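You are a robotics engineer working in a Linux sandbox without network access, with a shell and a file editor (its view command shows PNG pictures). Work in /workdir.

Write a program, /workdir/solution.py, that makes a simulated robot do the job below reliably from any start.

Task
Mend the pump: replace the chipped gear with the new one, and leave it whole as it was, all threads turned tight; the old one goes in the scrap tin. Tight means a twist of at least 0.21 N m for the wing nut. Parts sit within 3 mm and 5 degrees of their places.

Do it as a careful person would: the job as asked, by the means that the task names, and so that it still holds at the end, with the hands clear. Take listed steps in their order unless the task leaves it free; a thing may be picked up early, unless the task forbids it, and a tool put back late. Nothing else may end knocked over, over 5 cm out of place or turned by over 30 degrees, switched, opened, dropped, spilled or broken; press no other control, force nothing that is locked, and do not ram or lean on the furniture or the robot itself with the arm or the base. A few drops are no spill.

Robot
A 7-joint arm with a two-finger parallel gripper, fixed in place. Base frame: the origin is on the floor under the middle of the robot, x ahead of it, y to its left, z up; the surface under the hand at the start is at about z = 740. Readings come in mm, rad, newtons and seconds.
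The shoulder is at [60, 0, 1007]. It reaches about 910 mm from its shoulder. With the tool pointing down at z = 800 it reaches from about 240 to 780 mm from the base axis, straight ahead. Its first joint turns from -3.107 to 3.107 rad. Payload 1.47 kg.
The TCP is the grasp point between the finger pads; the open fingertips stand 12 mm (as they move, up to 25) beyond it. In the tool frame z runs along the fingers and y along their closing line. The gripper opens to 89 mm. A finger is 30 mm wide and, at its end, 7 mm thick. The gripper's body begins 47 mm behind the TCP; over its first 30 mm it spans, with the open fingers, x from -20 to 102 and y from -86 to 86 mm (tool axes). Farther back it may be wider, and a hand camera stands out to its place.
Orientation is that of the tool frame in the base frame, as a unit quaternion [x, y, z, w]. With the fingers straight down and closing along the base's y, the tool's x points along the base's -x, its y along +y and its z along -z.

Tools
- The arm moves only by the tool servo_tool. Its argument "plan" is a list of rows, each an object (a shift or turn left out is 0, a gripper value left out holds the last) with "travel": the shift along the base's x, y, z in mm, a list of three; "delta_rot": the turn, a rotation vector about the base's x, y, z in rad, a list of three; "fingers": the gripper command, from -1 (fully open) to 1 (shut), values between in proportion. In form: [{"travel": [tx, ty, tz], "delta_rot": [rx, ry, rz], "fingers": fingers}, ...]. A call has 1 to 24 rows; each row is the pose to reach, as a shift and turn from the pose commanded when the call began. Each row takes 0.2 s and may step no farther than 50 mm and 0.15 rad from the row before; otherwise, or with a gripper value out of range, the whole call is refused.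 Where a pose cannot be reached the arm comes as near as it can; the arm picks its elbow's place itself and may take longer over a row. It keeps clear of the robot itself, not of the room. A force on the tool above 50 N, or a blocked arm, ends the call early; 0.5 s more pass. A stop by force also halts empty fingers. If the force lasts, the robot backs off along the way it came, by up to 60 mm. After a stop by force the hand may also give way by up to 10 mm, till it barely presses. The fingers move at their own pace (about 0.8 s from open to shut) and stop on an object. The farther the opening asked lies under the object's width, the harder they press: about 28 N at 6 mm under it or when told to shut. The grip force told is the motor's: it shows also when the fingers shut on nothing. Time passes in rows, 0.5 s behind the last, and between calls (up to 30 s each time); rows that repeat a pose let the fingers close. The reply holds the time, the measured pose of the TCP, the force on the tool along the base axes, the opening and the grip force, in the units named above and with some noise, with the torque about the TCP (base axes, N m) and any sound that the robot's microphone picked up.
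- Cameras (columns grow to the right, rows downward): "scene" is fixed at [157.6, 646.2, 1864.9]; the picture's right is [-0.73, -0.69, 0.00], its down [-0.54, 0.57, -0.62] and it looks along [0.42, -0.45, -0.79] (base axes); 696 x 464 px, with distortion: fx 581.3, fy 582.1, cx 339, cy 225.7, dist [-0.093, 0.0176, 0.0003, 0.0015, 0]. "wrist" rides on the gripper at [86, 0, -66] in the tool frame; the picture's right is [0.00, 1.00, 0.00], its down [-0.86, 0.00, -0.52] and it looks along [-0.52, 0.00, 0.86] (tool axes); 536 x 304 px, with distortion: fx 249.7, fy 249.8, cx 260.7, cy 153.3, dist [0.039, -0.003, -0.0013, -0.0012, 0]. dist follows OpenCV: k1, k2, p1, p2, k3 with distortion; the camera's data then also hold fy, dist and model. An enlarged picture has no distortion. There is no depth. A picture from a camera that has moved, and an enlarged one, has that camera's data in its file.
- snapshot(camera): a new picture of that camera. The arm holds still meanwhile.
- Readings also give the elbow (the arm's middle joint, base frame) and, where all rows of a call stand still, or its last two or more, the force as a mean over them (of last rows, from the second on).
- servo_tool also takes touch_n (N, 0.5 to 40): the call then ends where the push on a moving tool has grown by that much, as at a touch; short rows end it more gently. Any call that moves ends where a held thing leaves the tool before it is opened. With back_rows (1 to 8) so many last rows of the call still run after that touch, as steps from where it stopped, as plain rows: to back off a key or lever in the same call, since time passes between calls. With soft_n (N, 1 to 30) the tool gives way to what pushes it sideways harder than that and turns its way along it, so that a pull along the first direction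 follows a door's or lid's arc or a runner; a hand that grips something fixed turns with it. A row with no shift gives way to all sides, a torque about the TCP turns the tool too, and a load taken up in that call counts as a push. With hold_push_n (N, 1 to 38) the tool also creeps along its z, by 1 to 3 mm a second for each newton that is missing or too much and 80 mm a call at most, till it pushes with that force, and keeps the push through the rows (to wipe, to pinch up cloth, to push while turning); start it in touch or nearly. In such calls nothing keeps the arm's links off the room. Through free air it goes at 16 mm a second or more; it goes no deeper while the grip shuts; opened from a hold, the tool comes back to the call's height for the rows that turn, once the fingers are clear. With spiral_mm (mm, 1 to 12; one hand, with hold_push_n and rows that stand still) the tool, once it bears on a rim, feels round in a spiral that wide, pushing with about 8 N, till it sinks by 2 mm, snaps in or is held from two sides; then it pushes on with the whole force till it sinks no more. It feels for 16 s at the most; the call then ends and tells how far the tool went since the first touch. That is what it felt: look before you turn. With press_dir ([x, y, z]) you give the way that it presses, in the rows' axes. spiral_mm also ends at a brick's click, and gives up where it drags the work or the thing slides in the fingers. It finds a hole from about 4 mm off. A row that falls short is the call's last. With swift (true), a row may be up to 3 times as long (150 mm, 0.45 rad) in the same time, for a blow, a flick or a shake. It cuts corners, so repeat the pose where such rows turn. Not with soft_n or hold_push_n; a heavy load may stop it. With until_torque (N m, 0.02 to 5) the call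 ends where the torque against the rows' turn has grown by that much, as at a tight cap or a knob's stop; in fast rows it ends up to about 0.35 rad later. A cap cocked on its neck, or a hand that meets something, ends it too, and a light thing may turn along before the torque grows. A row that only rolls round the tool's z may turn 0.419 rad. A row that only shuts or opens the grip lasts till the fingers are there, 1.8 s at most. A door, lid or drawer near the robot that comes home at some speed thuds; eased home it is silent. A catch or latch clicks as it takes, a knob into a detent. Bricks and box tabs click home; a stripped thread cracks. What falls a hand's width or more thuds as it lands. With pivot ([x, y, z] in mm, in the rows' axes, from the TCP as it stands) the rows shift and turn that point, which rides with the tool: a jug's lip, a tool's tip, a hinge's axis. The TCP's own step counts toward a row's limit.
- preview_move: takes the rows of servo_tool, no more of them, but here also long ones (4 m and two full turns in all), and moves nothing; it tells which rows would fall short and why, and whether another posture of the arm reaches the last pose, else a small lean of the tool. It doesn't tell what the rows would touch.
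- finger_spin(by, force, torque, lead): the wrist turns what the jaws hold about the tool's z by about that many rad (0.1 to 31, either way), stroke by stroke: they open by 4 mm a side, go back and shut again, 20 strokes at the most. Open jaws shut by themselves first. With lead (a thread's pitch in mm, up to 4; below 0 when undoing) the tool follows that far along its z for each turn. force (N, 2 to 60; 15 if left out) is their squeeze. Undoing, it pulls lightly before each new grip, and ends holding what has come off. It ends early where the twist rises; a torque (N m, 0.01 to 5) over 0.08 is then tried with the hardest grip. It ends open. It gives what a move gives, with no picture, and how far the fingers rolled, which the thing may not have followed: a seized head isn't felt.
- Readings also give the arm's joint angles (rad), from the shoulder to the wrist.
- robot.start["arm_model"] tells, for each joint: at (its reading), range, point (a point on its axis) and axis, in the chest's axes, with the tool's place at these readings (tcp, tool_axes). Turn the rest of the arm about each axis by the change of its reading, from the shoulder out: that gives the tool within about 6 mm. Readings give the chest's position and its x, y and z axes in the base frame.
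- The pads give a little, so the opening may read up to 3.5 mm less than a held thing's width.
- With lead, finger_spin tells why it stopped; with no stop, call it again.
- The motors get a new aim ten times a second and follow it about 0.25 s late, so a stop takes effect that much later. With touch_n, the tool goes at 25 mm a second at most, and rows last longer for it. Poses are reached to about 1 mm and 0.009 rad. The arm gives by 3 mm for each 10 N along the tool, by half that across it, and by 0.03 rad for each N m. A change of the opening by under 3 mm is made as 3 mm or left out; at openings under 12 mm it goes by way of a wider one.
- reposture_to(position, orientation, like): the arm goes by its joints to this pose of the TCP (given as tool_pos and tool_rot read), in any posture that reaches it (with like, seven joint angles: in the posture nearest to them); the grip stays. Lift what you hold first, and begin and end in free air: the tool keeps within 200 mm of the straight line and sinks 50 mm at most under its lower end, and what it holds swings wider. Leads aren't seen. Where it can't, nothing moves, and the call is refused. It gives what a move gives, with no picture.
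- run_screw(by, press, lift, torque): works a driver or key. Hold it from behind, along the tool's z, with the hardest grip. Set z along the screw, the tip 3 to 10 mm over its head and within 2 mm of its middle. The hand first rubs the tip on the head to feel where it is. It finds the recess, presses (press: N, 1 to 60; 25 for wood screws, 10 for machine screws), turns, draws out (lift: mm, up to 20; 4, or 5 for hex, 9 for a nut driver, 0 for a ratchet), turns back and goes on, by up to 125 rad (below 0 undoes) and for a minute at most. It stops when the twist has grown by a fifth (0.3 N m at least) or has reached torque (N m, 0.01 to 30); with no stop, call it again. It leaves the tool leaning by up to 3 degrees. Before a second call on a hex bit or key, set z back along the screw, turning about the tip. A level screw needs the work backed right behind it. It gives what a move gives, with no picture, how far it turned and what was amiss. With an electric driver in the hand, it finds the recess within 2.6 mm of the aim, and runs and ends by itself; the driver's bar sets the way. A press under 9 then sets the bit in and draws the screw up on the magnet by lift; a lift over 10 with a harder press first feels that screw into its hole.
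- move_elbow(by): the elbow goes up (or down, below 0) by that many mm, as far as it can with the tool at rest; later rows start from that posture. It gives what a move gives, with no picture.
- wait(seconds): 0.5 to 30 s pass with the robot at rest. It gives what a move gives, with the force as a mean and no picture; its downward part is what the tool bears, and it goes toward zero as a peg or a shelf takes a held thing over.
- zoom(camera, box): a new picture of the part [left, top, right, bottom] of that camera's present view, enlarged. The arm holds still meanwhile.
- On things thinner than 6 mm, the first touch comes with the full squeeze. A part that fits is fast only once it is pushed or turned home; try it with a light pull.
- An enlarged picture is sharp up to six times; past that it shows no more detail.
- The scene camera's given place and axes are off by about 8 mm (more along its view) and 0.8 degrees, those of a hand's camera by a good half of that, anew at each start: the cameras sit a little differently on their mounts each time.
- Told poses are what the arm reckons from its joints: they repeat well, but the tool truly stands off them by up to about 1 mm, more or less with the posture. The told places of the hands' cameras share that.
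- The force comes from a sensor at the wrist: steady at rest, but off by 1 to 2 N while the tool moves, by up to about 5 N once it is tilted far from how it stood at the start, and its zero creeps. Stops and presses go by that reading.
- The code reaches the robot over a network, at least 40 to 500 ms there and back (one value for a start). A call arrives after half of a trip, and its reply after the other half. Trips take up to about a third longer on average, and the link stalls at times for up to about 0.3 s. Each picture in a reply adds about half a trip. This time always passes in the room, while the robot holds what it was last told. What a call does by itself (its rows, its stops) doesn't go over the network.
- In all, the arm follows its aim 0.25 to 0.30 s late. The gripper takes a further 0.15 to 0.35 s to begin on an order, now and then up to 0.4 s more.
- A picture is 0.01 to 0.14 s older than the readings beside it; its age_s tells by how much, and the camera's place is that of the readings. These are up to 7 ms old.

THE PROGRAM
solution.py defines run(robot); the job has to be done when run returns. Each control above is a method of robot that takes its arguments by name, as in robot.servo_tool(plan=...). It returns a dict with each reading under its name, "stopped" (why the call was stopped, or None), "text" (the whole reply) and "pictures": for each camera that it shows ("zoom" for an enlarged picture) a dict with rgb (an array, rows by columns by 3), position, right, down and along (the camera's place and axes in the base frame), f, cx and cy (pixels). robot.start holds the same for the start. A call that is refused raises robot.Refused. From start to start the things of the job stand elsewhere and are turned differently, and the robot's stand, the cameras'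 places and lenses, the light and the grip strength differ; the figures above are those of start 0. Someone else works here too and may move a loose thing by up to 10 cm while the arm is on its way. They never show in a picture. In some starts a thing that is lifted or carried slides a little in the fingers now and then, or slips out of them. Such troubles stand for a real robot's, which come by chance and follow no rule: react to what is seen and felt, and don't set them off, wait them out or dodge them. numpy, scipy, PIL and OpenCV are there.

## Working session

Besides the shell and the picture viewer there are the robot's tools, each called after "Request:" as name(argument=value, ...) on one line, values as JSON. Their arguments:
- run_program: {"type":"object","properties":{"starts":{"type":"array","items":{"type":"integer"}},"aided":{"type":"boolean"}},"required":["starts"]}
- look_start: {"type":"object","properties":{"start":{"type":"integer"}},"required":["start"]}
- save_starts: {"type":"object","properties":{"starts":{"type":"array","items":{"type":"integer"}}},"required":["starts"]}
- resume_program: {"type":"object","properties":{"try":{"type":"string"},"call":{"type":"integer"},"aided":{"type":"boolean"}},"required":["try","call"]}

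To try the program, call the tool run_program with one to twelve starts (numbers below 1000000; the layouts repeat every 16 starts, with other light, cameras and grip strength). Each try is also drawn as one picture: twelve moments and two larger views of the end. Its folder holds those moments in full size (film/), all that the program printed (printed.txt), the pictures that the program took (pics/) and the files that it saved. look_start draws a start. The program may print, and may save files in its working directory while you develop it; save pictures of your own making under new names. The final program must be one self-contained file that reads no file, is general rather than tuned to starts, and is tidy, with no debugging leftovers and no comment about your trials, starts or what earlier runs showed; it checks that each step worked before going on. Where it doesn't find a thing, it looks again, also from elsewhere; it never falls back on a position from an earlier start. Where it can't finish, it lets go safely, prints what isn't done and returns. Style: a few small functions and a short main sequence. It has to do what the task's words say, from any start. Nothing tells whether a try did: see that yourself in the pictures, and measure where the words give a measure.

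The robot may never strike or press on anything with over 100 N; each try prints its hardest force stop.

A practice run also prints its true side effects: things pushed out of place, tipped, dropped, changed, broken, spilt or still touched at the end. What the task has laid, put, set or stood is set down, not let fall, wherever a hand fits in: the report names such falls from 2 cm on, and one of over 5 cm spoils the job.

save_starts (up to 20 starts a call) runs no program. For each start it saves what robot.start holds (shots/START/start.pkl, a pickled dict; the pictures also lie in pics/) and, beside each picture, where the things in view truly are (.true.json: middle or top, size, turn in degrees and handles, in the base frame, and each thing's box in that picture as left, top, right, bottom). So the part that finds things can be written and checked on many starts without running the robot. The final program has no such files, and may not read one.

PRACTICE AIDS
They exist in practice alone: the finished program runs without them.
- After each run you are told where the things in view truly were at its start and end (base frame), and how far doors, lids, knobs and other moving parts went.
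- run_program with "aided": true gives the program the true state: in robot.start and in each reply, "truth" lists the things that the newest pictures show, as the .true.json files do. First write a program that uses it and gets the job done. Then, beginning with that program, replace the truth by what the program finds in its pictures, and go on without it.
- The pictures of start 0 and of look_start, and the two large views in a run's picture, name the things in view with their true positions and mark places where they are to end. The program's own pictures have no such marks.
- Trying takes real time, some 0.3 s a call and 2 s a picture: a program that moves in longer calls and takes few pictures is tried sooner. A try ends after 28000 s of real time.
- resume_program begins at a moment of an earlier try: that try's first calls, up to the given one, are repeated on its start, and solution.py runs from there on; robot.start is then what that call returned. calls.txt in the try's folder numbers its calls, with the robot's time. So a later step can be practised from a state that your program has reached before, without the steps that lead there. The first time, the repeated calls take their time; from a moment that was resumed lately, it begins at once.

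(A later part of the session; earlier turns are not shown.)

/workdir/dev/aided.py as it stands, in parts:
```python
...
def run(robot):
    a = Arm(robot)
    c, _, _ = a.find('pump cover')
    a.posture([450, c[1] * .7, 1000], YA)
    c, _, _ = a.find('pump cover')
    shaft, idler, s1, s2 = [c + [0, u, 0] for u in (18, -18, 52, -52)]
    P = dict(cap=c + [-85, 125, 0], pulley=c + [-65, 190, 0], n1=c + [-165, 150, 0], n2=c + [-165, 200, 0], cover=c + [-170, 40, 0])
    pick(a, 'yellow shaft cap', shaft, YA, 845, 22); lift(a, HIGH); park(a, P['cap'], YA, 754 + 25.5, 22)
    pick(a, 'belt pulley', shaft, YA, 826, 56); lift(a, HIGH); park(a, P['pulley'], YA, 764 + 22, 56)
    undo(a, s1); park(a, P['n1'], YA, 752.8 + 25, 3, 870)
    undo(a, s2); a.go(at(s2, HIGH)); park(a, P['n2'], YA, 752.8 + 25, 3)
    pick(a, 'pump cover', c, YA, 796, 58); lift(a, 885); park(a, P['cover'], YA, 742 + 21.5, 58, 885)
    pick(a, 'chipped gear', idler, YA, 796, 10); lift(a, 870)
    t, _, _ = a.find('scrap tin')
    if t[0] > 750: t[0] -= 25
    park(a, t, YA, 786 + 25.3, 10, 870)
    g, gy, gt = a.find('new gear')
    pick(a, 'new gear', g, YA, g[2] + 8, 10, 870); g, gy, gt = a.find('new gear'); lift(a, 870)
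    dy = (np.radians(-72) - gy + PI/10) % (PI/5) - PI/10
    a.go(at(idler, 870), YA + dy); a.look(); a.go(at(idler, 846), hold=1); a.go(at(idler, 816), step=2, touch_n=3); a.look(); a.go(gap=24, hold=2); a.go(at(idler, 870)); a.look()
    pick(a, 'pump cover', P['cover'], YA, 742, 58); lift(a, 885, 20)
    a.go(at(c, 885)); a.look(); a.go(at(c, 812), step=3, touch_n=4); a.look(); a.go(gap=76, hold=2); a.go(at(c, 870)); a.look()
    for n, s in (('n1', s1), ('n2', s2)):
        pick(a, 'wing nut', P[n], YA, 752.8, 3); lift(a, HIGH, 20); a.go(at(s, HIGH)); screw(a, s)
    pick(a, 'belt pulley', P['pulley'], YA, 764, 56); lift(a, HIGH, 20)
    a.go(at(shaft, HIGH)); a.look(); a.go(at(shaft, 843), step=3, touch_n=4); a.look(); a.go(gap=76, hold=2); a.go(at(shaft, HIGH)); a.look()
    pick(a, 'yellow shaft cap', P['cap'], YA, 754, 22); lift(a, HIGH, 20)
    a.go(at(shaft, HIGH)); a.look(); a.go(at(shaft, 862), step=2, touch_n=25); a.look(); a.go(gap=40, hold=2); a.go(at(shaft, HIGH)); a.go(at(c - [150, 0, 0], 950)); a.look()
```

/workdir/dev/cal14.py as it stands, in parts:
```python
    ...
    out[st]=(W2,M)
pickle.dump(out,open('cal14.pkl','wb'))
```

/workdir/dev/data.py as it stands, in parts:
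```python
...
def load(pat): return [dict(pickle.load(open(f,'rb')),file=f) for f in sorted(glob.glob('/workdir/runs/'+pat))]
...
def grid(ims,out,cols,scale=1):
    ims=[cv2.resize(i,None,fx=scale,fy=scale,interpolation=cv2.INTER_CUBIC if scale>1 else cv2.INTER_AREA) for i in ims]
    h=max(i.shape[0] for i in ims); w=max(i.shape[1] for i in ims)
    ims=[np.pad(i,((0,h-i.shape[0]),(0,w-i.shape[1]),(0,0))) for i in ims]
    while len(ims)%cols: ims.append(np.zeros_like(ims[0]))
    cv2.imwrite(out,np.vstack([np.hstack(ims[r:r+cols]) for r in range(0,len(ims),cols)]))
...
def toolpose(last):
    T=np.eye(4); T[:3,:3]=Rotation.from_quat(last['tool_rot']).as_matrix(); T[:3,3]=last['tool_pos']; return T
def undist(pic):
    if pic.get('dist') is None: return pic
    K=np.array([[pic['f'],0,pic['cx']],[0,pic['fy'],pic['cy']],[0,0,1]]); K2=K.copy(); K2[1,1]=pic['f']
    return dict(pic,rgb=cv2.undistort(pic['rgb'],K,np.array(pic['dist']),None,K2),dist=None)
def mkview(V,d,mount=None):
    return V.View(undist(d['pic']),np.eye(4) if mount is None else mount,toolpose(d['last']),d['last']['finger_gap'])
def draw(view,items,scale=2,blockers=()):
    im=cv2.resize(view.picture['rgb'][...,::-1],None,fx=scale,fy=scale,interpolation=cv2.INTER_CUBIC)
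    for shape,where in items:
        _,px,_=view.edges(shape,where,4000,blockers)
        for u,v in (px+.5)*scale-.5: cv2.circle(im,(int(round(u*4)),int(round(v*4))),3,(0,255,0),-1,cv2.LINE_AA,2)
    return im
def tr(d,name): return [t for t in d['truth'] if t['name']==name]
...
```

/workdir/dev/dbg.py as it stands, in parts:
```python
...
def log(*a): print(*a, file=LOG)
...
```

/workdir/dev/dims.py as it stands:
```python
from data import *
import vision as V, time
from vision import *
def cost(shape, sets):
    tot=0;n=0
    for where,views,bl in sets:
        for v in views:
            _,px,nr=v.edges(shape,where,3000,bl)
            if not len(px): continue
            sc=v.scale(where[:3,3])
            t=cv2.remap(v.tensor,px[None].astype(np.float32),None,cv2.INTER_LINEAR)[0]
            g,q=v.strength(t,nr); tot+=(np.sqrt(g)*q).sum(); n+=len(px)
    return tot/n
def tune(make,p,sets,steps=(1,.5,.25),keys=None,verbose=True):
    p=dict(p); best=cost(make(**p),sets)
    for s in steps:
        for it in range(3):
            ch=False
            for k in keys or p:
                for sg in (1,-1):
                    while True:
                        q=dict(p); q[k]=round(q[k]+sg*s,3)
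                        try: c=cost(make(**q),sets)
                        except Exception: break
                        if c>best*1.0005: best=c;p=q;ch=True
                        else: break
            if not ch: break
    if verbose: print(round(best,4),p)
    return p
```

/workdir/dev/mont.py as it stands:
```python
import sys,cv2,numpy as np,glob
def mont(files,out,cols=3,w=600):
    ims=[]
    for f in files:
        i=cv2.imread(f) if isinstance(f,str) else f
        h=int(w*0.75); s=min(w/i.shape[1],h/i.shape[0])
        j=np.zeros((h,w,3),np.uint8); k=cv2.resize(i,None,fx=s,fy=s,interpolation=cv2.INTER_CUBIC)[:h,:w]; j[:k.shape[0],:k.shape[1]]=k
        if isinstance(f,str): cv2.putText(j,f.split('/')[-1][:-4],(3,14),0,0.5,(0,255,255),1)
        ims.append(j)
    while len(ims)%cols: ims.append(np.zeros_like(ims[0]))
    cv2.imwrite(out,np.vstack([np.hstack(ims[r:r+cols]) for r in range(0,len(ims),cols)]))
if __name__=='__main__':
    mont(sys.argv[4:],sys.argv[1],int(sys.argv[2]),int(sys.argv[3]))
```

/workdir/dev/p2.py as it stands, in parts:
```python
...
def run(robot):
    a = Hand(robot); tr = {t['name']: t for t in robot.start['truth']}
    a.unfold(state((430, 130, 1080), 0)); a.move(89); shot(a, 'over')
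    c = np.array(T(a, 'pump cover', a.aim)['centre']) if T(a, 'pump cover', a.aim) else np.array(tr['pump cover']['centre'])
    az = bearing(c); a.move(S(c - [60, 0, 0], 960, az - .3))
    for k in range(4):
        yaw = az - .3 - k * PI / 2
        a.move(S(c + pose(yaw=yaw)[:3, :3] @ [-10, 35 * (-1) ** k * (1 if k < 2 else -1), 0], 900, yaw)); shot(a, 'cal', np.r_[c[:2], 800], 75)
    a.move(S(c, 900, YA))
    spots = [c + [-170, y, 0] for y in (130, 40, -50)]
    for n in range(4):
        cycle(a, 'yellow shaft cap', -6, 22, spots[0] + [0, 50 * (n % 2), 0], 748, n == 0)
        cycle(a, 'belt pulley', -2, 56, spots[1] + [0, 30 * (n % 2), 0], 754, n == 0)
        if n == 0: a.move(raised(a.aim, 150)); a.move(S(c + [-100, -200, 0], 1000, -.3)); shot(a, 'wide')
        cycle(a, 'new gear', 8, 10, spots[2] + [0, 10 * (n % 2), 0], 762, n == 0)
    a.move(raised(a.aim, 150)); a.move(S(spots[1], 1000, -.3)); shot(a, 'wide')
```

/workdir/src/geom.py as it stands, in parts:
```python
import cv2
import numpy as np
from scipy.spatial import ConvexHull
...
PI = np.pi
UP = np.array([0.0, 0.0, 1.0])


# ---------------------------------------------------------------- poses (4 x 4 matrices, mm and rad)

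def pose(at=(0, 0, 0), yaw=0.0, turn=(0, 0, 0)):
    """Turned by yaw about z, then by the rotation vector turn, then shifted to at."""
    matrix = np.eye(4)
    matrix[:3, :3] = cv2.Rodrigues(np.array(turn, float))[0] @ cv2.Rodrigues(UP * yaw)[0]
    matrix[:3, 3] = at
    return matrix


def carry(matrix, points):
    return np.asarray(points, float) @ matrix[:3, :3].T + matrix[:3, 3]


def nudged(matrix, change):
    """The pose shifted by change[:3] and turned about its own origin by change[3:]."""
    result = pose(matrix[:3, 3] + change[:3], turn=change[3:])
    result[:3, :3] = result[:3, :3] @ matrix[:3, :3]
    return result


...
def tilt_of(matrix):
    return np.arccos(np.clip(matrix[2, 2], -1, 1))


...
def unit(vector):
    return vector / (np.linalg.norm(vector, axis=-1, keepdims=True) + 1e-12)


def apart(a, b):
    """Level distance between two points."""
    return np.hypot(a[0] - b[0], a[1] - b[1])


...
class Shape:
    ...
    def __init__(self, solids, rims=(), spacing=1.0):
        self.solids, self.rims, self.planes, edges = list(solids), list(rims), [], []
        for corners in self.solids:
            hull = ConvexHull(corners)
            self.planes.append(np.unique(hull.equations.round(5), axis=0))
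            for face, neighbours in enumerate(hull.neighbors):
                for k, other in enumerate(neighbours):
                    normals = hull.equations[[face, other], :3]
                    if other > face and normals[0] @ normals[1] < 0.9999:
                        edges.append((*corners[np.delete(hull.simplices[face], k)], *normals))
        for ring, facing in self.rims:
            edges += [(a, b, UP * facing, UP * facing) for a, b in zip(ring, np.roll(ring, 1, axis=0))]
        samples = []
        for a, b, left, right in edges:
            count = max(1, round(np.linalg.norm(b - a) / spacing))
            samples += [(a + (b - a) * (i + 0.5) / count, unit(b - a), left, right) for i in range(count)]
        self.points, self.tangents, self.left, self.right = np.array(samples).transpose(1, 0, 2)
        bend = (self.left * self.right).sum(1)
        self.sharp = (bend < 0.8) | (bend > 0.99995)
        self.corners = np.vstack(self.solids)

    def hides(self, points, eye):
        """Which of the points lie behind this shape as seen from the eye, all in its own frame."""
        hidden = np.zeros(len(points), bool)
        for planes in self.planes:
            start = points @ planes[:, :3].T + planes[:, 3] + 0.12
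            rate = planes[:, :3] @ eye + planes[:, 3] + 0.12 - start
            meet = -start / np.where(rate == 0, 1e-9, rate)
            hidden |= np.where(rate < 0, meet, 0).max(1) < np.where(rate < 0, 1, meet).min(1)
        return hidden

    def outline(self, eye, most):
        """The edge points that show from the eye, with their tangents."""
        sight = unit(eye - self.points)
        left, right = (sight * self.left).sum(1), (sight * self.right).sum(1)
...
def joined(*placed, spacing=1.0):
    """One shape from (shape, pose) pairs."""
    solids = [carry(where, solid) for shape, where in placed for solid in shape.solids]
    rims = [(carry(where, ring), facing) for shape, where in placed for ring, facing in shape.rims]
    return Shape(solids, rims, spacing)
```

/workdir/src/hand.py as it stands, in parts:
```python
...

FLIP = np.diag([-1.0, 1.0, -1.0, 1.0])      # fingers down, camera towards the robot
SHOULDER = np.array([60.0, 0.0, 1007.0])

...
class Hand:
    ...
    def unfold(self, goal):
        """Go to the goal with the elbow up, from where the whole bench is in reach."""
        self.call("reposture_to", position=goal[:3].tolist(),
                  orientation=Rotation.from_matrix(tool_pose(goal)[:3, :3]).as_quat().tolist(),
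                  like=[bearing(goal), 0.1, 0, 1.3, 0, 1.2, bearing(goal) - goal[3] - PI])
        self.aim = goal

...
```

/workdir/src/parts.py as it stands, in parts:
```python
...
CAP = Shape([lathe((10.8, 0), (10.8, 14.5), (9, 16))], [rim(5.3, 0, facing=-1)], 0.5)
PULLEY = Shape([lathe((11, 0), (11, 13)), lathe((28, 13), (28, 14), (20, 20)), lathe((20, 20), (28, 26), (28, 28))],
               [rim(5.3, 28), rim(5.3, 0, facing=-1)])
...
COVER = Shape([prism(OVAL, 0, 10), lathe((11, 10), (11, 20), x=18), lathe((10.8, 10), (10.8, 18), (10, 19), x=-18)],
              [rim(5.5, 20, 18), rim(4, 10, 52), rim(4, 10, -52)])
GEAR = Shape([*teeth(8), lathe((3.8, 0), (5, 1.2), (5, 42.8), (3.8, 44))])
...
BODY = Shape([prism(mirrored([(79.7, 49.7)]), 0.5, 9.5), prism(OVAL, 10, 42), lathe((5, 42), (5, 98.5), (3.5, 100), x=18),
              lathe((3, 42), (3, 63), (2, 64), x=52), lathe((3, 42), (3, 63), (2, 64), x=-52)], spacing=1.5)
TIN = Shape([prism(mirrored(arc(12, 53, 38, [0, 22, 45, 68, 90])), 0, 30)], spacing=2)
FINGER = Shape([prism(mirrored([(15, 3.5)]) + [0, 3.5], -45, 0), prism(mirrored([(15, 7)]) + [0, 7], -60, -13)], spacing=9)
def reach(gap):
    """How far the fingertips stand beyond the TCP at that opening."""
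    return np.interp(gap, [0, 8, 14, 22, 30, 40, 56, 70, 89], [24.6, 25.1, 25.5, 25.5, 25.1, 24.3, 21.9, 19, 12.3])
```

```bash
cd /workdir; cat > src/vision.py <<'E'
from parts import *


# ---------------------------------------------------------------- seeing

CAMERA = pose((86.5, 0, -65.7), PI / 2, (0, -np.arcsin(0.517), 0))     # the wrist camera in the tool frame


def camera_pose(picture):
    axes = np.column_stack([picture[key] for key in ("right", "down", "along")])
    return pose(picture["position"], turn=Rotation.from_matrix(axes).as_rotvec())


def tones_of(rgb):
    """Brightness and two colour contrasts, on a log scale."""
    red, green, blue = cv2.split(np.log(rgb.astype(np.float32) + 20))
    return cv2.merge([(red + green + blue) / 3, red - blue, 0.8 * (red + blue - 2 * green)])


def fingers(tool, gap):
    return [(FINGER, tool @ pose((0, side * gap / 2, reach(gap)), PI / 2 - side * PI / 2)) for side in (1, -1)]


class View:
    """A picture without distortion, its colour gradients, and the shapes known to stand in the way."""

    def __init__(self, tones, camera, focus, middle, blockers=(), blur=1.0):
        self.tones, self.camera, self.focus, self.middle = tones, camera, focus, np.array(middle)
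        self.blockers, self.size = list(blockers), np.array(tones.shape[1::-1])
        smooth = cv2.GaussianBlur(tones, (0, 0), blur)
        dx, dy = (cv2.Sobel(smooth, cv2.CV_32F, k, 1 - k, scale=1 / 8) for k in (1, 0))
        tensor = cv2.merge([(dx * dx).sum(2), (dx * dy).sum(2), (dy * dy).sum(2)])
        self.tensor = np.nan_to_num(tensor)
        self.grain = 2.5 * np.sqrt(np.nanmedian(np.append(tensor[..., 0] + tensor[..., 2], 0))) + 0.004

    @property
    def eye(self):
        return self.camera[:3, 3]

    def project(self, points, camera=None):
        local = carry(inverse(self.camera if camera is None else camera), points)
        return local[..., :2] / np.maximum(local[..., 2:], 1) * self.focus + self.middle

    def scale(self, point):
        """Pixels per mm at that point."""
        return self.focus / max((point - self.eye) @ self.camera[:3, 2], 1)

    def overhead(self, centre, half, pitch):
        """The level square around centre as seen straight down from the same place, at pitch mm per pixel."""
        steps = np.arange(-half, half, pitch)
        plane = centre + np.stack(np.broadcast_arrays(-steps[None], steps[:, None], 0), -1)
        tones = cv2.GaussianBlur(self.tones, (0, 0), max(0.4 * pitch * self.scale(centre), 0.3))
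        for shape, where in self.blockers:
            for solid in shape.solids:
                outline = cv2.convexHull(self.project(carry(where, solid)).clip(-9999, 9999).astype(np.int32))
                cv2.fillConvexPoly(tones, outline, (np.nan,) * 3)
        tones = cv2.remap(tones, self.project(plane).astype(np.float32), None, cv2.INTER_LINEAR,
                          borderValue=(np.nan,) * 3)
        offset = (self.eye - centre)[:2] * [-1, 1]
        return View(tones, pose(self.eye) @ FLIP, (self.eye[2] - centre[2]) / pitch, (half + offset) / pitch, blur=0.7)

    def edges(self, shape, where, most):
        """The shape's visible edge points (its own frame), their pixels and their normals in the picture."""
        points, tangents = shape.outline(carry(inverse(where), self.eye), most)
        placed = carry(where, points)
        pixels = self.project(placed)
        keep = ((pixels > 2) & (pixels < self.size - 3)).all(1)
        for other, other_pose in self.blockers:
            back = inverse(other_pose)
            keep &= ~other.hides(carry(back, placed), carry(back, self.eye))
        along = self.project(carry(where, points + 0.1 * tangents)) - pixels
        return points[keep], pixels[keep], unit(along[keep])[:, ::-1] * [1, -1]

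    def strength(self, tensor, normals):
        """Gradient across the normals, and from 0 to 1 how much that looks like an edge."""
        nx, ny = normals[..., 0], normals[..., 1]
        across = np.maximum(tensor[..., 0] * nx * nx + 2 * tensor[..., 1] * nx * ny + tensor[..., 2] * ny * ny, 0)
        share = across / (tensor[..., 0] + tensor[..., 2] + 1e-9)
        return np.sqrt(across), share ** 3 * across / (across + self.grain ** 2)

    def match(self, pixels, normals, spread):
        """For each edge point the offset along its normal to the likeliest edge, and that edge's quality."""
        steps = np.arange(-int(2.5 * spread + 2), int(2.5 * spread + 2) + 1)
        line = (pixels[:, None] + steps[:, None] * normals[:, None]).astype(np.float32)
        slope, quality = self.strength(cv2.remap(self.tensor, line, None, cv2.INTER_LINEAR), normals[:, None])
        before, here, after = slope[:, :-2], slope[:, 1:-1], slope[:, 2:]
        offsets = steps[1:-1] + 0.5 * (after - before) / np.maximum(2 * here - before - after, 1e-9)
        quality = np.where((here >= before) & (here > after), quality[:, 1:-1], 0)
        best = (quality * np.sqrt(here) * np.exp(-0.5 * (steps[1:-1] / spread) ** 2)).argmax(1)
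        rows = np.arange(len(best))
        return np.clip(offsets[rows, best], steps[0], steps[-1]), quality[rows, best]


def score(shape, where, views):
    """From 0 to 1: how much of the shape's outline the views show at that pose."""
    hits = []
    for view in views:
        _, pixels, normals = view.edges(shape, where, 900)
        if len(pixels):
            spread = max(0.8, 0.3 * view.scale(where[:3, 3]))
            offsets, quality = view.match(pixels, normals, spread)
            hits += list(quality * np.exp(-0.5 * (offsets / spread) ** 2))
    return np.sum(hits) / max(len(hits), 40)


def fit(shape, where, views, freedom, start=3.0):
    """Pull the shape's edges onto the pictures' edges, which lie up to about twice start (mm) off. freedom
    holds the expected error of its pose: three shifts and three turns, in the base frame. With six more the
    camera's own pose is refined as well. Returns the pose and the camera's correction."""
    freedom = np.r_[freedom, np.zeros(12 - len(freedom))]
    total, free = np.zeros(12), np.flatnonzero(freedom)

    def poses(change):
        return nudged(where, change[:6]), pose(change[6:9], turn=change[9:])

    for spread in np.geomspace(start, 0.3, 4 + int(start ** 0.5 * 2)):
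        placed, correction = poses(total)
        pairs = []
        for view in views:
            view = copy(view)
            told, view.camera = view.camera, view.camera @ correction
            points, pixels, normals = view.edges(shape, placed, 900)
            if len(points):
                px = max(spread * view.scale(where[:3, 3]), 0.8)
                offsets, quality = view.match(pixels, normals, px)
                pairs.append((view, told, points, normals / px, ((pixels * normals).sum(1) + offsets) / px, quality))
        if not pairs:
            break

        def misfit(change):
            moved, shift = poses(change)
            return np.concatenate([(view.project(carry(moved, points), told @ shift) * normals).sum(1) - aims
                                   for view, told, points, normals, aims, _ in pairs])

        quality, error = np.concatenate([pair[-1] for pair in pairs]), misfit(total)
        slopes = np.column_stack([(misfit(total + 1e-3 * freedom * np.eye(12)[k]) - error) * 1e3 for k in free])
        step = np.zeros(len(free))
        for _ in range(4):
            weighted = slopes.T * (0.3 * quality / (1 + 4 * (error + slopes @ step) ** 2))
            step = -np.linalg.solve(weighted @ slopes + np.eye(len(free)), weighted @ error + total[free] / freedom[free])
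        total[free] += step * freedom[free]
    return poses(total)


def guesses(shape, rests, view, centre, half, count=10):
    """Slide the shape, in each of its resting poses, over the level square around centre: the best places."""
    pitch, margin, tiles = shape.radius / 22, 50, int(np.ceil(half / 55))
    lift = UP * 0.6 * shape.corners[:, 2].max()
    flat = view.overhead(centre + lift, half + margin * pitch, pitch)
    normals = np.c_[np.cos(np.arange(8) * PI / 8), np.sin(np.arange(8) * PI / 8)]
    layers = np.array([cv2.GaussianBlur(cv2.dilate(flat.strength(flat.tensor, normal)[1].astype(np.float32), None),
                                        (0, 0), 0.8) for normal in normals])
    layers -= 0.7 * layers.mean(0)
    span, found = int(np.ceil(half / tiles / pitch)), []
    for x, y in product(half * ((2 * np.arange(tiles) + 1) / tiles - 1), repeat=2):
        for rest in rests:
            where = pose(centre + [x, y, 0]) @ rest
            _, pixels, normals = flat.edges(shape, where, 160)
            turns = np.round(np.arctan2(normals[:, 1], normals[:, 0]) * 8 / PI).astype(int) % 8
            corners = np.clip(np.round(pixels).astype(int) - span, 0, flat.size - 2 * span)
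            votes = sum((layers[k, v:v + 2 * span, u:u + 2 * span] for k, (u, v) in zip(turns, corners)),
                        np.zeros((2 * span, 2 * span), np.float32)) / max(len(pixels), 30)
            _, best, _, (u, v) = cv2.minMaxLoc(votes)
            found.append((best, pose(((span - u) * pitch, (v - span) * pitch, 0)) @ where))
    kept = []
    for _, where in sorted(found, key=lambda pair: -pair[0]):
        near = [other for other in kept if apart(shape.middle(where), shape.middle(other)) < shape.radius]
        if len(near) < 4 and all(np.abs(where - other)[:3, :3].max() > 0.25 for other in near) and len(kept) < count:
            kept.append(where)
    return kept
E
python - <<'E'
s=open('/workdir/src/geom.py').read()
s=s.replace("import cv2\n","from copy import copy\nfrom itertools import product\n\nimport cv2\n")
s=s.replace("UP = np.array([0.0, 0.0, 1.0])\n","UP = np.array([0.0, 0.0, 1.0])\nFLIP = np.diag([-1.0, 1.0, -1.0, 1.0])      # the tool with its fingers down and its camera towards the robot\ninverse = np.linalg.inv\n")
s=s.replace("""        self.corners = np.vstack(self.solids)
""","""        self.corners = np.vstack(self.solids)
        self.centre = (self.corners.min(0) + self.corners.max(0)) / 2
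        self.radius = np.linalg.norm(self.corners - self.centre, axis=1).max()

    def middle(self, where):
        return carry(where, self.centre)

    def lowest(self, where):
        return carry(where, self.corners)[:, 2].min()

    def resting(self, tilt, yaw):
        \"\"\"The pose in which it lies on the plane z = 0, with its middle over the origin.\"\"\"
        turned = pose(yaw=yaw) @ pose(turn=(tilt, 0, 0))
        return pose(np.r_[-self.middle(turned)[:2], -self.lowest(turned)]) @ turned
""")
open('/workdir/src/geom.py','w').write(s)
s=open('/workdir/src/hand.py').read()
s=s.replace("FLIP = np.diag([-1.0, 1.0, -1.0, 1.0])      # fingers down, camera towards the robot\n","")
open('/workdir/src/hand.py','w').write(s)
s=open('/workdir/dev/data.py').read()
s=s.replace("""    return V.View(undist(d['pic']),np.eye(4) if mount is None else mount,toolpose(d['last']),d['last']['finger_gap'])""","""    p=undist(d['pic']); v=V.View(V.tones_of(p['rgb']),V.camera_pose(p)@(np.eye(4) if mount is None else mount),p['f'],(p['cx'],p['cy']),V.fingers(toolpose(d['last']),d['last']['finger_gap'])); v.picture=p; v.tool=toolpose(d['last']); return v""")
s=s.replace("view.edges(shape,where,4000,blockers)","view.edges(shape,where,4000)")
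open('/workdir/dev/data.py','w').write(s)
s=open('/workdir/dev/dims.py').read()
s=s.replace("_,px,nr=v.edges(shape,where,3000,bl)","v=copy(v); v.blockers=v.blockers+list(bl); _,px,nr=v.edges(shape,where,3000)")
open('/workdir/dev/dims.py','w').write(s)
E
cd dev; cat > t4.py <<'E'
from dims import *
C=pickle.load(open('cal14.pkl','rb'))
def rests(shape,table): return [shape.resting(np.radians(t),np.radians(y)) for t,span,step in table for y in np.arange(0,span,step)]
PUMP=joined((BODY,pose()),(COVER,pose((0,0,42))),(PULLEY,pose((18,0,62))),(CAP,pose((18,0,91))),spacing=1.5)
K={'new gear':(GEAR,[(0,36,9),(27.5,360,10),(90,360,10),(135,360,10),(180,36,9)]),
 'belt pulley':(PULLEY,[(0,1,1),(36,360,20),(90,360,12),(180,1,1)]),
 'yellow shaft cap':(CAP,[(0,1,1),(90,360,15),(180,1,1)]),
 'scrap tin':(TIN,[(0,180,8)]),'pump body':(PUMP,[(0,360,8)])}
name=sys.argv[1]; shape,table=K[name]; R=rests(shape,table); rng=np.random.default_rng(0); ims=[]
for st in C:
    for d in load('014_start%d/*%s.pkl'%(st,sys.argv[2])):
        ts=tr(d,name)
        if not ts: continue
        v=mkview(V,d,C[st][1]); c=np.array(ts[0]['centre']); t=time.time()
        G=guesses(shape,R,v,np.r_[c[:2]+rng.uniform(-100,100,2),748],150); t1=time.time()-t
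        out=[]
        for g in G:
            w,_=fit(shape,g,[v],[5,5,0.1,.05,.05,.2] if shape.radius<40 else [5,5,2,0,0,.2],shape.radius/10); out.append((score(shape,w,[v]),w))
        ok=[apart(shape.middle(w),c)<12 for s,w in out]
        k=np.argmax([s for s,w in out])
        print(st,d['file'][-12:-4],'tilt',ts[0]['tilt'],'| rank',ok.index(True) if True in ok else None,'best ok' if ok[k] else 'BAD',round(out[k][0],2),'tilt %.0f'%np.degrees(tilt_of(out[k][1])),'false %.2f'%max([s for (s,w),o in zip(out,ok) if not o]+[0]),'t %.1f %.1f'%(t1,time.time()-t))
        ims.append(draw(v,[(shape,out[k][1])],1.2))
grid(ims[:12],'m1.png',3)
E
python t4.py 'new gear' wide; python t4.py 'pump body' over;  python t4.py 'scrap tin' over
```

```text
34 d08_wide tilt 0 | rank None BAD 0.42 tilt 127 false 0.42 t 1.8 2.1
34 d16_wide tilt 28 | rank 5 BAD 0.43 tilt 127 false 0.43 t 1.7 2.0
49 d08_wide tilt 27 | rank None BAD 0.72 tilt 92 false 0.72 t 1.7 2.0
49 d14_wide tilt 27 | rank 5 BAD 0.47 tilt 129 false 0.47 t 1.7 2.1
50 d08_wide tilt 0 | rank None BAD 0.73 tilt 91 false 0.73 t 1.6 2.0
50 d19_wide tilt 0 | rank 1 BAD 0.5 tilt 130 false 0.50 t 1.7 2.0
51 d08_wide tilt 0 | rank 1 BAD 0.38 tilt 79 false 0.38 t 1.7 2.1
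51 d17_wide tilt 28 | rank 4 BAD 0.49 tilt 130 false 0.49 t 1.7 2.1
52 d08_wide tilt 0 | rank 5 BAD 0.43 tilt 136 false 0.43 t 1.7 2.1
52 d19_wide tilt 0 | rank 0 BAD 0.44 tilt 90 false 0.44 t 1.6 2.0
53 d08_wide tilt 0 | rank 4 BAD 0.73 tilt 90 false 0.73 t 1.6 2.0
53 d19_wide tilt 0 | rank 6 BAD 0.48 tilt 130 false 0.48 t 1.6 1.9
54 d08_wide tilt 0 | rank 2 best ok 0.33 tilt 26 false 0.27 t 1.7 2.0
54 d19_wide tilt 0 | rank 1 BAD 0.4 tilt 130 false 0.40 t 1.6 1.9
55 d08_wide tilt 27 | rank None BAD 0.56 tilt 90 false 0.56 t 1.6 1.9
55 d15_wide tilt 27 | rank 0 BAD 0.44 tilt 128 false 0.44 t 1.6 1.9
56 d08_wide tilt 0 | rank 3 BAD 0.75 tilt 89 false 0.75 t 1.6 1.9
56 d19_wide tilt 0 | rank 1 BAD 0.46 tilt 129 false 0.46 t 1.6 1.9
57 d08_wide tilt 0 | rank 4 BAD 0.36 tilt 127 false 0.36 t 1.6 1.9
57 d18_wide tilt 0 | rank 1 BAD 0.49 tilt 129 false 0.49 t 1.6 1.9
58 d08_wide tilt 0 | rank 5 BAD 0.29 tilt 91 false 0.29 t 1.6 1.9
58 d16_wide tilt 0 | rank 5 BAD 0.47 tilt 130 false 0.47 t 1.6 2.0
59 d08_wide tilt 0 | rank 9 BAD 0.43 tilt 130 false 0.43 t 1.7 2.1
59 d15_wide tilt 0 | rank 0 BAD 0.34 tilt 100 false 0.34 t 1.7 2.1
34 d01_over tilt 0 | rank 0 best ok 0.5 tilt 0 false 0.19 t 0.9 1.5
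49 d01_over tilt 0 | rank 0 best ok 0.46 tilt 0 false 0.13 t 0.8 1.4
50 d01_over tilt 0 | rank 0 best ok 0.52 tilt 0 false 0.25 t 0.8 1.4
51 d01_over tilt 0 | rank 0 best ok 0.51 tilt 0 false 0.18 t 0.8 1.4
52 d01_over tilt 0 | rank 0 best ok 0.51 tilt 0 false 0.11 t 0.8 1.4
53 d01_over tilt 0 | rank 0 best ok 0.45 tilt 0 false 0.15 t 0.8 1.5
54 d01_over tilt 0 | rank 0 best ok 0.45 tilt 0 false 0.23 t 0.8 1.4
55 d01_over tilt 0 | rank 0 best ok 0.48 tilt 0 false 0.21 t 0.8 1.5
56 d01_over tilt 0 | rank 0 best ok 0.47 tilt 0 false 0.21 t 0.8 1.5
57 d01_over tilt 0 | rank 0 best ok 0.48 tilt 0 false 0.14 t 0.8 1.4
58 d01_over tilt 0 | rank 0 best ok 0.49 tilt 0 false 0.17 t 0.8 1.4
59 d01_over tilt 0 | rank 0 best ok 0.51 tilt 0 false 0.14 t 0.8 1.5
34 d01_over tilt 0 | rank 1 best ok 0.52 tilt 0 false 0.45 t 0.2 0.3
50 d01_over tilt 0 | rank 0 best ok 0.52 tilt 0 false 0.33 t 0.2 0.3
52 d01_over tilt 0 | rank 1 best ok 0.53 tilt 0 false 0.49 t 0.2 0.3
59 d01_over tilt 0 | rank 0 best ok 0.53 tilt 0 false 0.29 t 0.2 0.3
```

```bash
cd /workdir && ls -la . src dev && wc -l src/*.py && cat src/geom.py src/parts.py
```

```text
.:
total 48
drwxr-xr-x  8 agent agent  4096 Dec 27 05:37 .
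drwxr-xr-x 22 root  root   4096 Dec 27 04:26 ..
drwxr-xr-x  2 agent agent  4096 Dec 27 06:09 dev
drwxr-xr-x  2 agent agent  4096 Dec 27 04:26 pics
drwxr-xr-x 36 agent agent  4096 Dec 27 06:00 runs
drwxr-xr-x 34 agent agent  4096 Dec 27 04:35 shots
-rw-r--r--  1 agent agent 16227 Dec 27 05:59 solution.py
drwxr-xr-x  2 agent agent  4096 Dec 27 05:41 src
drwxr-xr-x  3 agent agent  4096 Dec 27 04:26 start0

dev:
total 11460
drwxr-xr-x 2 agent agent    4096 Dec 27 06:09 .
drwxr-xr-x 8 agent agent    4096 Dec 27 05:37 ..
-rw-r--r-- 1 agent agent    2452 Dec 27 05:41 aid.py
-rw-r--r-- 1 agent agent    7271 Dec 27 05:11 aided.py
-rw-r--r-- 1 agent agent    6265 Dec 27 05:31 aided_lib.py
-rw-r--r-- 1 agent agent 3945120 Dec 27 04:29 all_scene.png
-rw-r--r-- 1 agent agent 2719606 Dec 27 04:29 all_wrist.png
-rw-r--r-- 1 agent agent    4201 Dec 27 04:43 base.py
-rw-r--r-- 1 agent agent     358 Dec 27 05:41 build.py
-rw-r--r-- 1 agent agent    4010 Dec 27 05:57 cal12.pkl
-rw-r--r-- 1 agent agent     975 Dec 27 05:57 cal12.py
-rw-r--r-- 1 agent agent    4010 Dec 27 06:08 cal14.pkl
-rw-r--r-- 1 agent agent     705 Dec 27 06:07 cal14.py
-rw-r--r-- 1 agent agent    2709 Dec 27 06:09 data.py
-rw-r--r-- 1 agent agent    1235 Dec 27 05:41 dbg.py
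-rw-r--r-- 1 agent agent    1104 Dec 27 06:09 dims.py
-rw-r--r-- 1 agent agent 1129432 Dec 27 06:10 m1.png
-rw-r--r-- 1 agent agent 3831380 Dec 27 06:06 m2.png
-rw-r--r-- 1 agent agent     701 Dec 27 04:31 mont.py
-rw-r--r-- 1 agent agent    2793 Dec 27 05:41 p1.py
-rw-r--r-- 1 agent agent    2792 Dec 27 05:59 p2.py
-rwxr-xr-x 1 agent agent     305 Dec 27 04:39 show.sh
-rw-r--r-- 1 agent agent     648 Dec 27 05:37 t1.py
-rw-r--r-- 1 agent agent    1676 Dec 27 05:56 t2.py
-rw-r--r-- 1 agent agent     661 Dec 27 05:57 t3.py
-rw-r--r-- 1 agent agent    1606 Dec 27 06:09 t4.py

src:
total 36
drwxr-xr-x 2 agent agent 4096 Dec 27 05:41 .
drwxr-xr-x 8 agent agent 4096 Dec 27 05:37 ..
-rw-r--r-- 1 agent agent 5811 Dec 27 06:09 geom.py
-rw-r--r-- 1 agent agent 4036 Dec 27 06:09 hand.py
-rw-r--r-- 1 agent agent 2015 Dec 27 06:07 parts.py
-rw-r--r-- 1 agent agent 9335 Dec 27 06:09 vision.py
  149 src/geom.py
  106 src/hand.py
   35 src/parts.py
  170 src/vision.py
  460 total
from copy import copy
from itertools import product

import cv2
import numpy as np
from scipy.spatial import ConvexHull
from scipy.spatial.transform import Rotation

PI = np.pi
UP = np.array([0.0, 0.0, 1.0])
FLIP = np.diag([-1.0, 1.0, -1.0, 1.0])      # the tool with its fingers down and its camera towards the robot
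inverse = np.linalg.inv


# ---------------------------------------------------------------- poses (4 x 4 matrices, mm and rad)

def pose(at=(0, 0, 0), yaw=0.0, turn=(0, 0, 0)):
    """Turned by yaw about z, then by the rotation vector turn, then shifted to at."""
    matrix = np.eye(4)
    matrix[:3, :3] = cv2.Rodrigues(np.array(turn, float))[0] @ cv2.Rodrigues(UP * yaw)[0]
    matrix[:3, 3] = at
    return matrix


def carry(matrix, points):
    return np.asarray(points, float) @ matrix[:3, :3].T + matrix[:3, 3]


def nudged(matrix, change):
    """The pose shifted by change[:3] and turned about its own origin by change[3:]."""
    result = pose(matrix[:3, 3] + change[:3], turn=change[3:])
    result[:3, :3] = result[:3, :3] @ matrix[:3, :3]
    return result


def yaw_of(matrix):
    return np.arctan2(matrix[1, 0] - matrix[0, 1], matrix[0, 0] + matrix[1, 1])


def tilt_of(matrix):
    return np.arccos(np.clip(matrix[2, 2], -1, 1))


def wrap(angle, period=2 * PI):
    return (angle + period / 2) % period - period / 2


def unit(vector):
    return vector / (np.linalg.norm(vector, axis=-1, keepdims=True) + 1e-12)


def apart(a, b):
    """Level distance between two points."""
    return np.hypot(a[0] - b[0], a[1] - b[1])


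# ---------------------------------------------------------------- shapes

def circle(radius, x=0.0, sides=32):
    angles = np.arange(sides) * 2 * PI / sides
    return np.c_[x + radius * np.cos(angles), radius * np.sin(angles)]


def mirrored(quarter):
    """A whole outline from its part in the first quadrant."""
    half = np.vstack([quarter, np.array(quarter)[::-1] * [-1, 1]])
    return np.vstack([half, -half])


def level(outline, z):
    return np.c_[outline, np.full(len(outline), float(z))]


def prism(outline, low, high):
    return np.vstack([level(outline, low), level(outline, high)])


def lathe(*profile, x=0.0):
    """A convex turned solid from its (radius, height) pairs."""
    return np.vstack([level(circle(radius, x), z) for radius, z in profile])


def rim(radius, z, x=0.0, facing=1):
    """The edge of a bore in a face that looks up (1) or down (-1)."""
    return level(circle(radius, x), z), facing


class Shape:
    """Points along the edges of convex solids, and along rims drawn on their level faces."""

    def __init__(self, solids, rims=(), spacing=1.0):
        self.solids, self.rims, self.planes, edges = list(solids), list(rims), [], []
        for corners in self.solids:
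            hull = ConvexHull(corners)
            self.planes.append(np.unique(hull.equations.round(5), axis=0))
            for face, neighbours in enumerate(hull.neighbors):
                for k, other in enumerate(neighbours):
                    normals = hull.equations[[face, other], :3]
                    if other > face and normals[0] @ normals[1] < 0.9999:
                        edges.append((*corners[np.delete(hull.simplices[face], k)], *normals))
        for ring, facing in self.rims:
            edges += [(a, b, UP * facing, UP * facing) for a, b in zip(ring, np.roll(ring, 1, axis=0))]
        samples = []
        for a, b, left, right in edges:
            count = max(1, round(np.linalg.norm(b - a) / spacing))
            samples += [(a + (b - a) * (i + 0.5) / count, unit(b - a), left, right) for i in range(count)]
        self.points, self.tangents, self.left, self.right = np.array(samples).transpose(1, 0, 2)
        bend = (self.left * self.right).sum(1)
        self.sharp = (bend < 0.8) | (bend > 0.99995)
        self.corners = np.vstack(self.solids)
        self.centre = (self.corners.min(0) + self.corners.max(0)) / 2
        self.radius = np.linalg.norm(self.corners - self.centre, axis=1).max()

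    def middle(self, where):
        return carry(where, self.centre)

    def lowest(self, where):
        return carry(where, self.corners)[:, 2].min()

    def resting(self, tilt, yaw):
        """The pose in which it lies on the plane z = 0, with its middle over the origin."""
        turned = pose(yaw=yaw) @ pose(turn=(tilt, 0, 0))
        return pose(np.r_[-self.middle(turned)[:2], -self.lowest(turned)]) @ turned

    def hides(self, points, eye):
        """Which of the points lie behind this shape as seen from the eye, all in its own frame."""
        hidden = np.zeros(len(points), bool)
        for planes in self.planes:
            start = points @ planes[:, :3].T + planes[:, 3] + 0.12
            rate = planes[:, :3] @ eye + planes[:, 3] + 0.12 - start
            meet = -start / np.where(rate == 0, 1e-9, rate)
            hidden |= np.where(rate < 0, meet, 0).max(1) < np.where(rate < 0, 1, meet).min(1)
        return hidden

    def outline(self, eye, most):
        """The edge points that show from the eye, with their tangents."""
        sight = unit(eye - self.points)
        left, right = (sight * self.left).sum(1), (sight * self.right).sum(1)
        drawn = np.flatnonzero(np.where(self.sharp, np.maximum(left, right) > 0, left * right < 0))
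        drawn = drawn[np.linspace(0, len(drawn) - 1, min(most, len(drawn))).astype(int)]
        drawn = drawn[~self.hides(self.points[drawn], eye)]
        return self.points[drawn], self.tangents[drawn]


def joined(*placed, spacing=1.0):
    """One shape from (shape, pose) pairs."""
    solids = [carry(where, solid) for shape, where in placed for solid in shape.solids]
    rims = [(carry(where, ring), facing) for shape, where in placed for ring, facing in shape.rims]
    return Shape(solids, rims, spacing)
from geom import *


# ---------------------------------------------------------------- the things of the job (origin at the foot)

def arc(radius, x, y, degrees):
    return np.c_[x + radius * np.cos(np.radians(degrees)), y + radius * np.sin(np.radians(degrees))]


def teeth(low):
    flank = np.array([(12.5, 1.8), (16.5, 2.3), (18.5, 1.8), (20.8, 0.5)])
    tooth = prism(np.vstack([flank, flank * [1, -1]]), low, 28)
    return [lathe((13, low), (13, 28))] + [carry(pose(yaw=k * PI / 5), tooth) for k in range(10)]


OVAL = mirrored(arc(29, 34, 0, [0, 30, 60, 90]))
WING = np.array([(x, y, z) for x, z in [(5, 9), (8.3, 17.5), (12.4, 18.1), (14.6, 13.7), (10, 5), (6, 3.5)]
                 for y in (-1.5, 1.5)])
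CAP = Shape([lathe((10.8, 0), (10.8, 14.5), (9, 16))], [rim(5.3, 0, facing=-1)], 0.5)
PULLEY = Shape([lathe((11, 0), (11, 13)), lathe((28, 13), (28, 14), (20, 20)), lathe((20, 20), (28, 26), (28, 28))],
               [rim(5.3, 28), rim(5.3, 0, facing=-1)])
NUT = Shape([lathe((7, 0), (7, 9)), WING, WING * [-1, 1, 1]], [rim(3.7, 9), rim(3.7, 0, facing=-1)], 0.5)
COVER = Shape([prism(OVAL, 0, 10), lathe((11, 10), (11, 20), x=18), lathe((10.8, 10), (10.8, 18), (10, 19), x=-18)],
              [rim(5.5, 20, 18), rim(4, 10, 52), rim(4, 10, -52)])
GEAR = Shape([*teeth(8), lathe((3.8, 0), (5, 1.2), (5, 42.8), (3.8, 44))])
DRIVE = Shape(teeth(26))
BODY = Shape([prism(mirrored([(79.7, 49.7)]), 0.5, 9.5), prism(OVAL, 10, 42), lathe((5, 42), (5, 98.5), (3.5, 100), x=18),
              lathe((3, 42), (3, 63), (2, 64), x=52), lathe((3, 42), (3, 63), (2, 64), x=-52)], spacing=1.5)
TIN = Shape([prism(mirrored(arc(12, 53, 38, [0, 22, 45, 68, 90])), 0, 30)], spacing=2)
FINGER = Shape([prism(mirrored([(15, 3.5)]) + [0, 3.5], -45, 0), prism(mirrored([(15, 7)]) + [0, 7], -60, -13)], spacing=9)


def reach(gap):
    """How far the fingertips stand beyond the TCP at that opening."""
    return np.interp(gap, [0, 8, 14, 22, 30, 40, 56, 70, 89], [24.6, 25.1, 25.5, 25.5, 25.1, 24.3, 21.9, 19, 12.3])
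```

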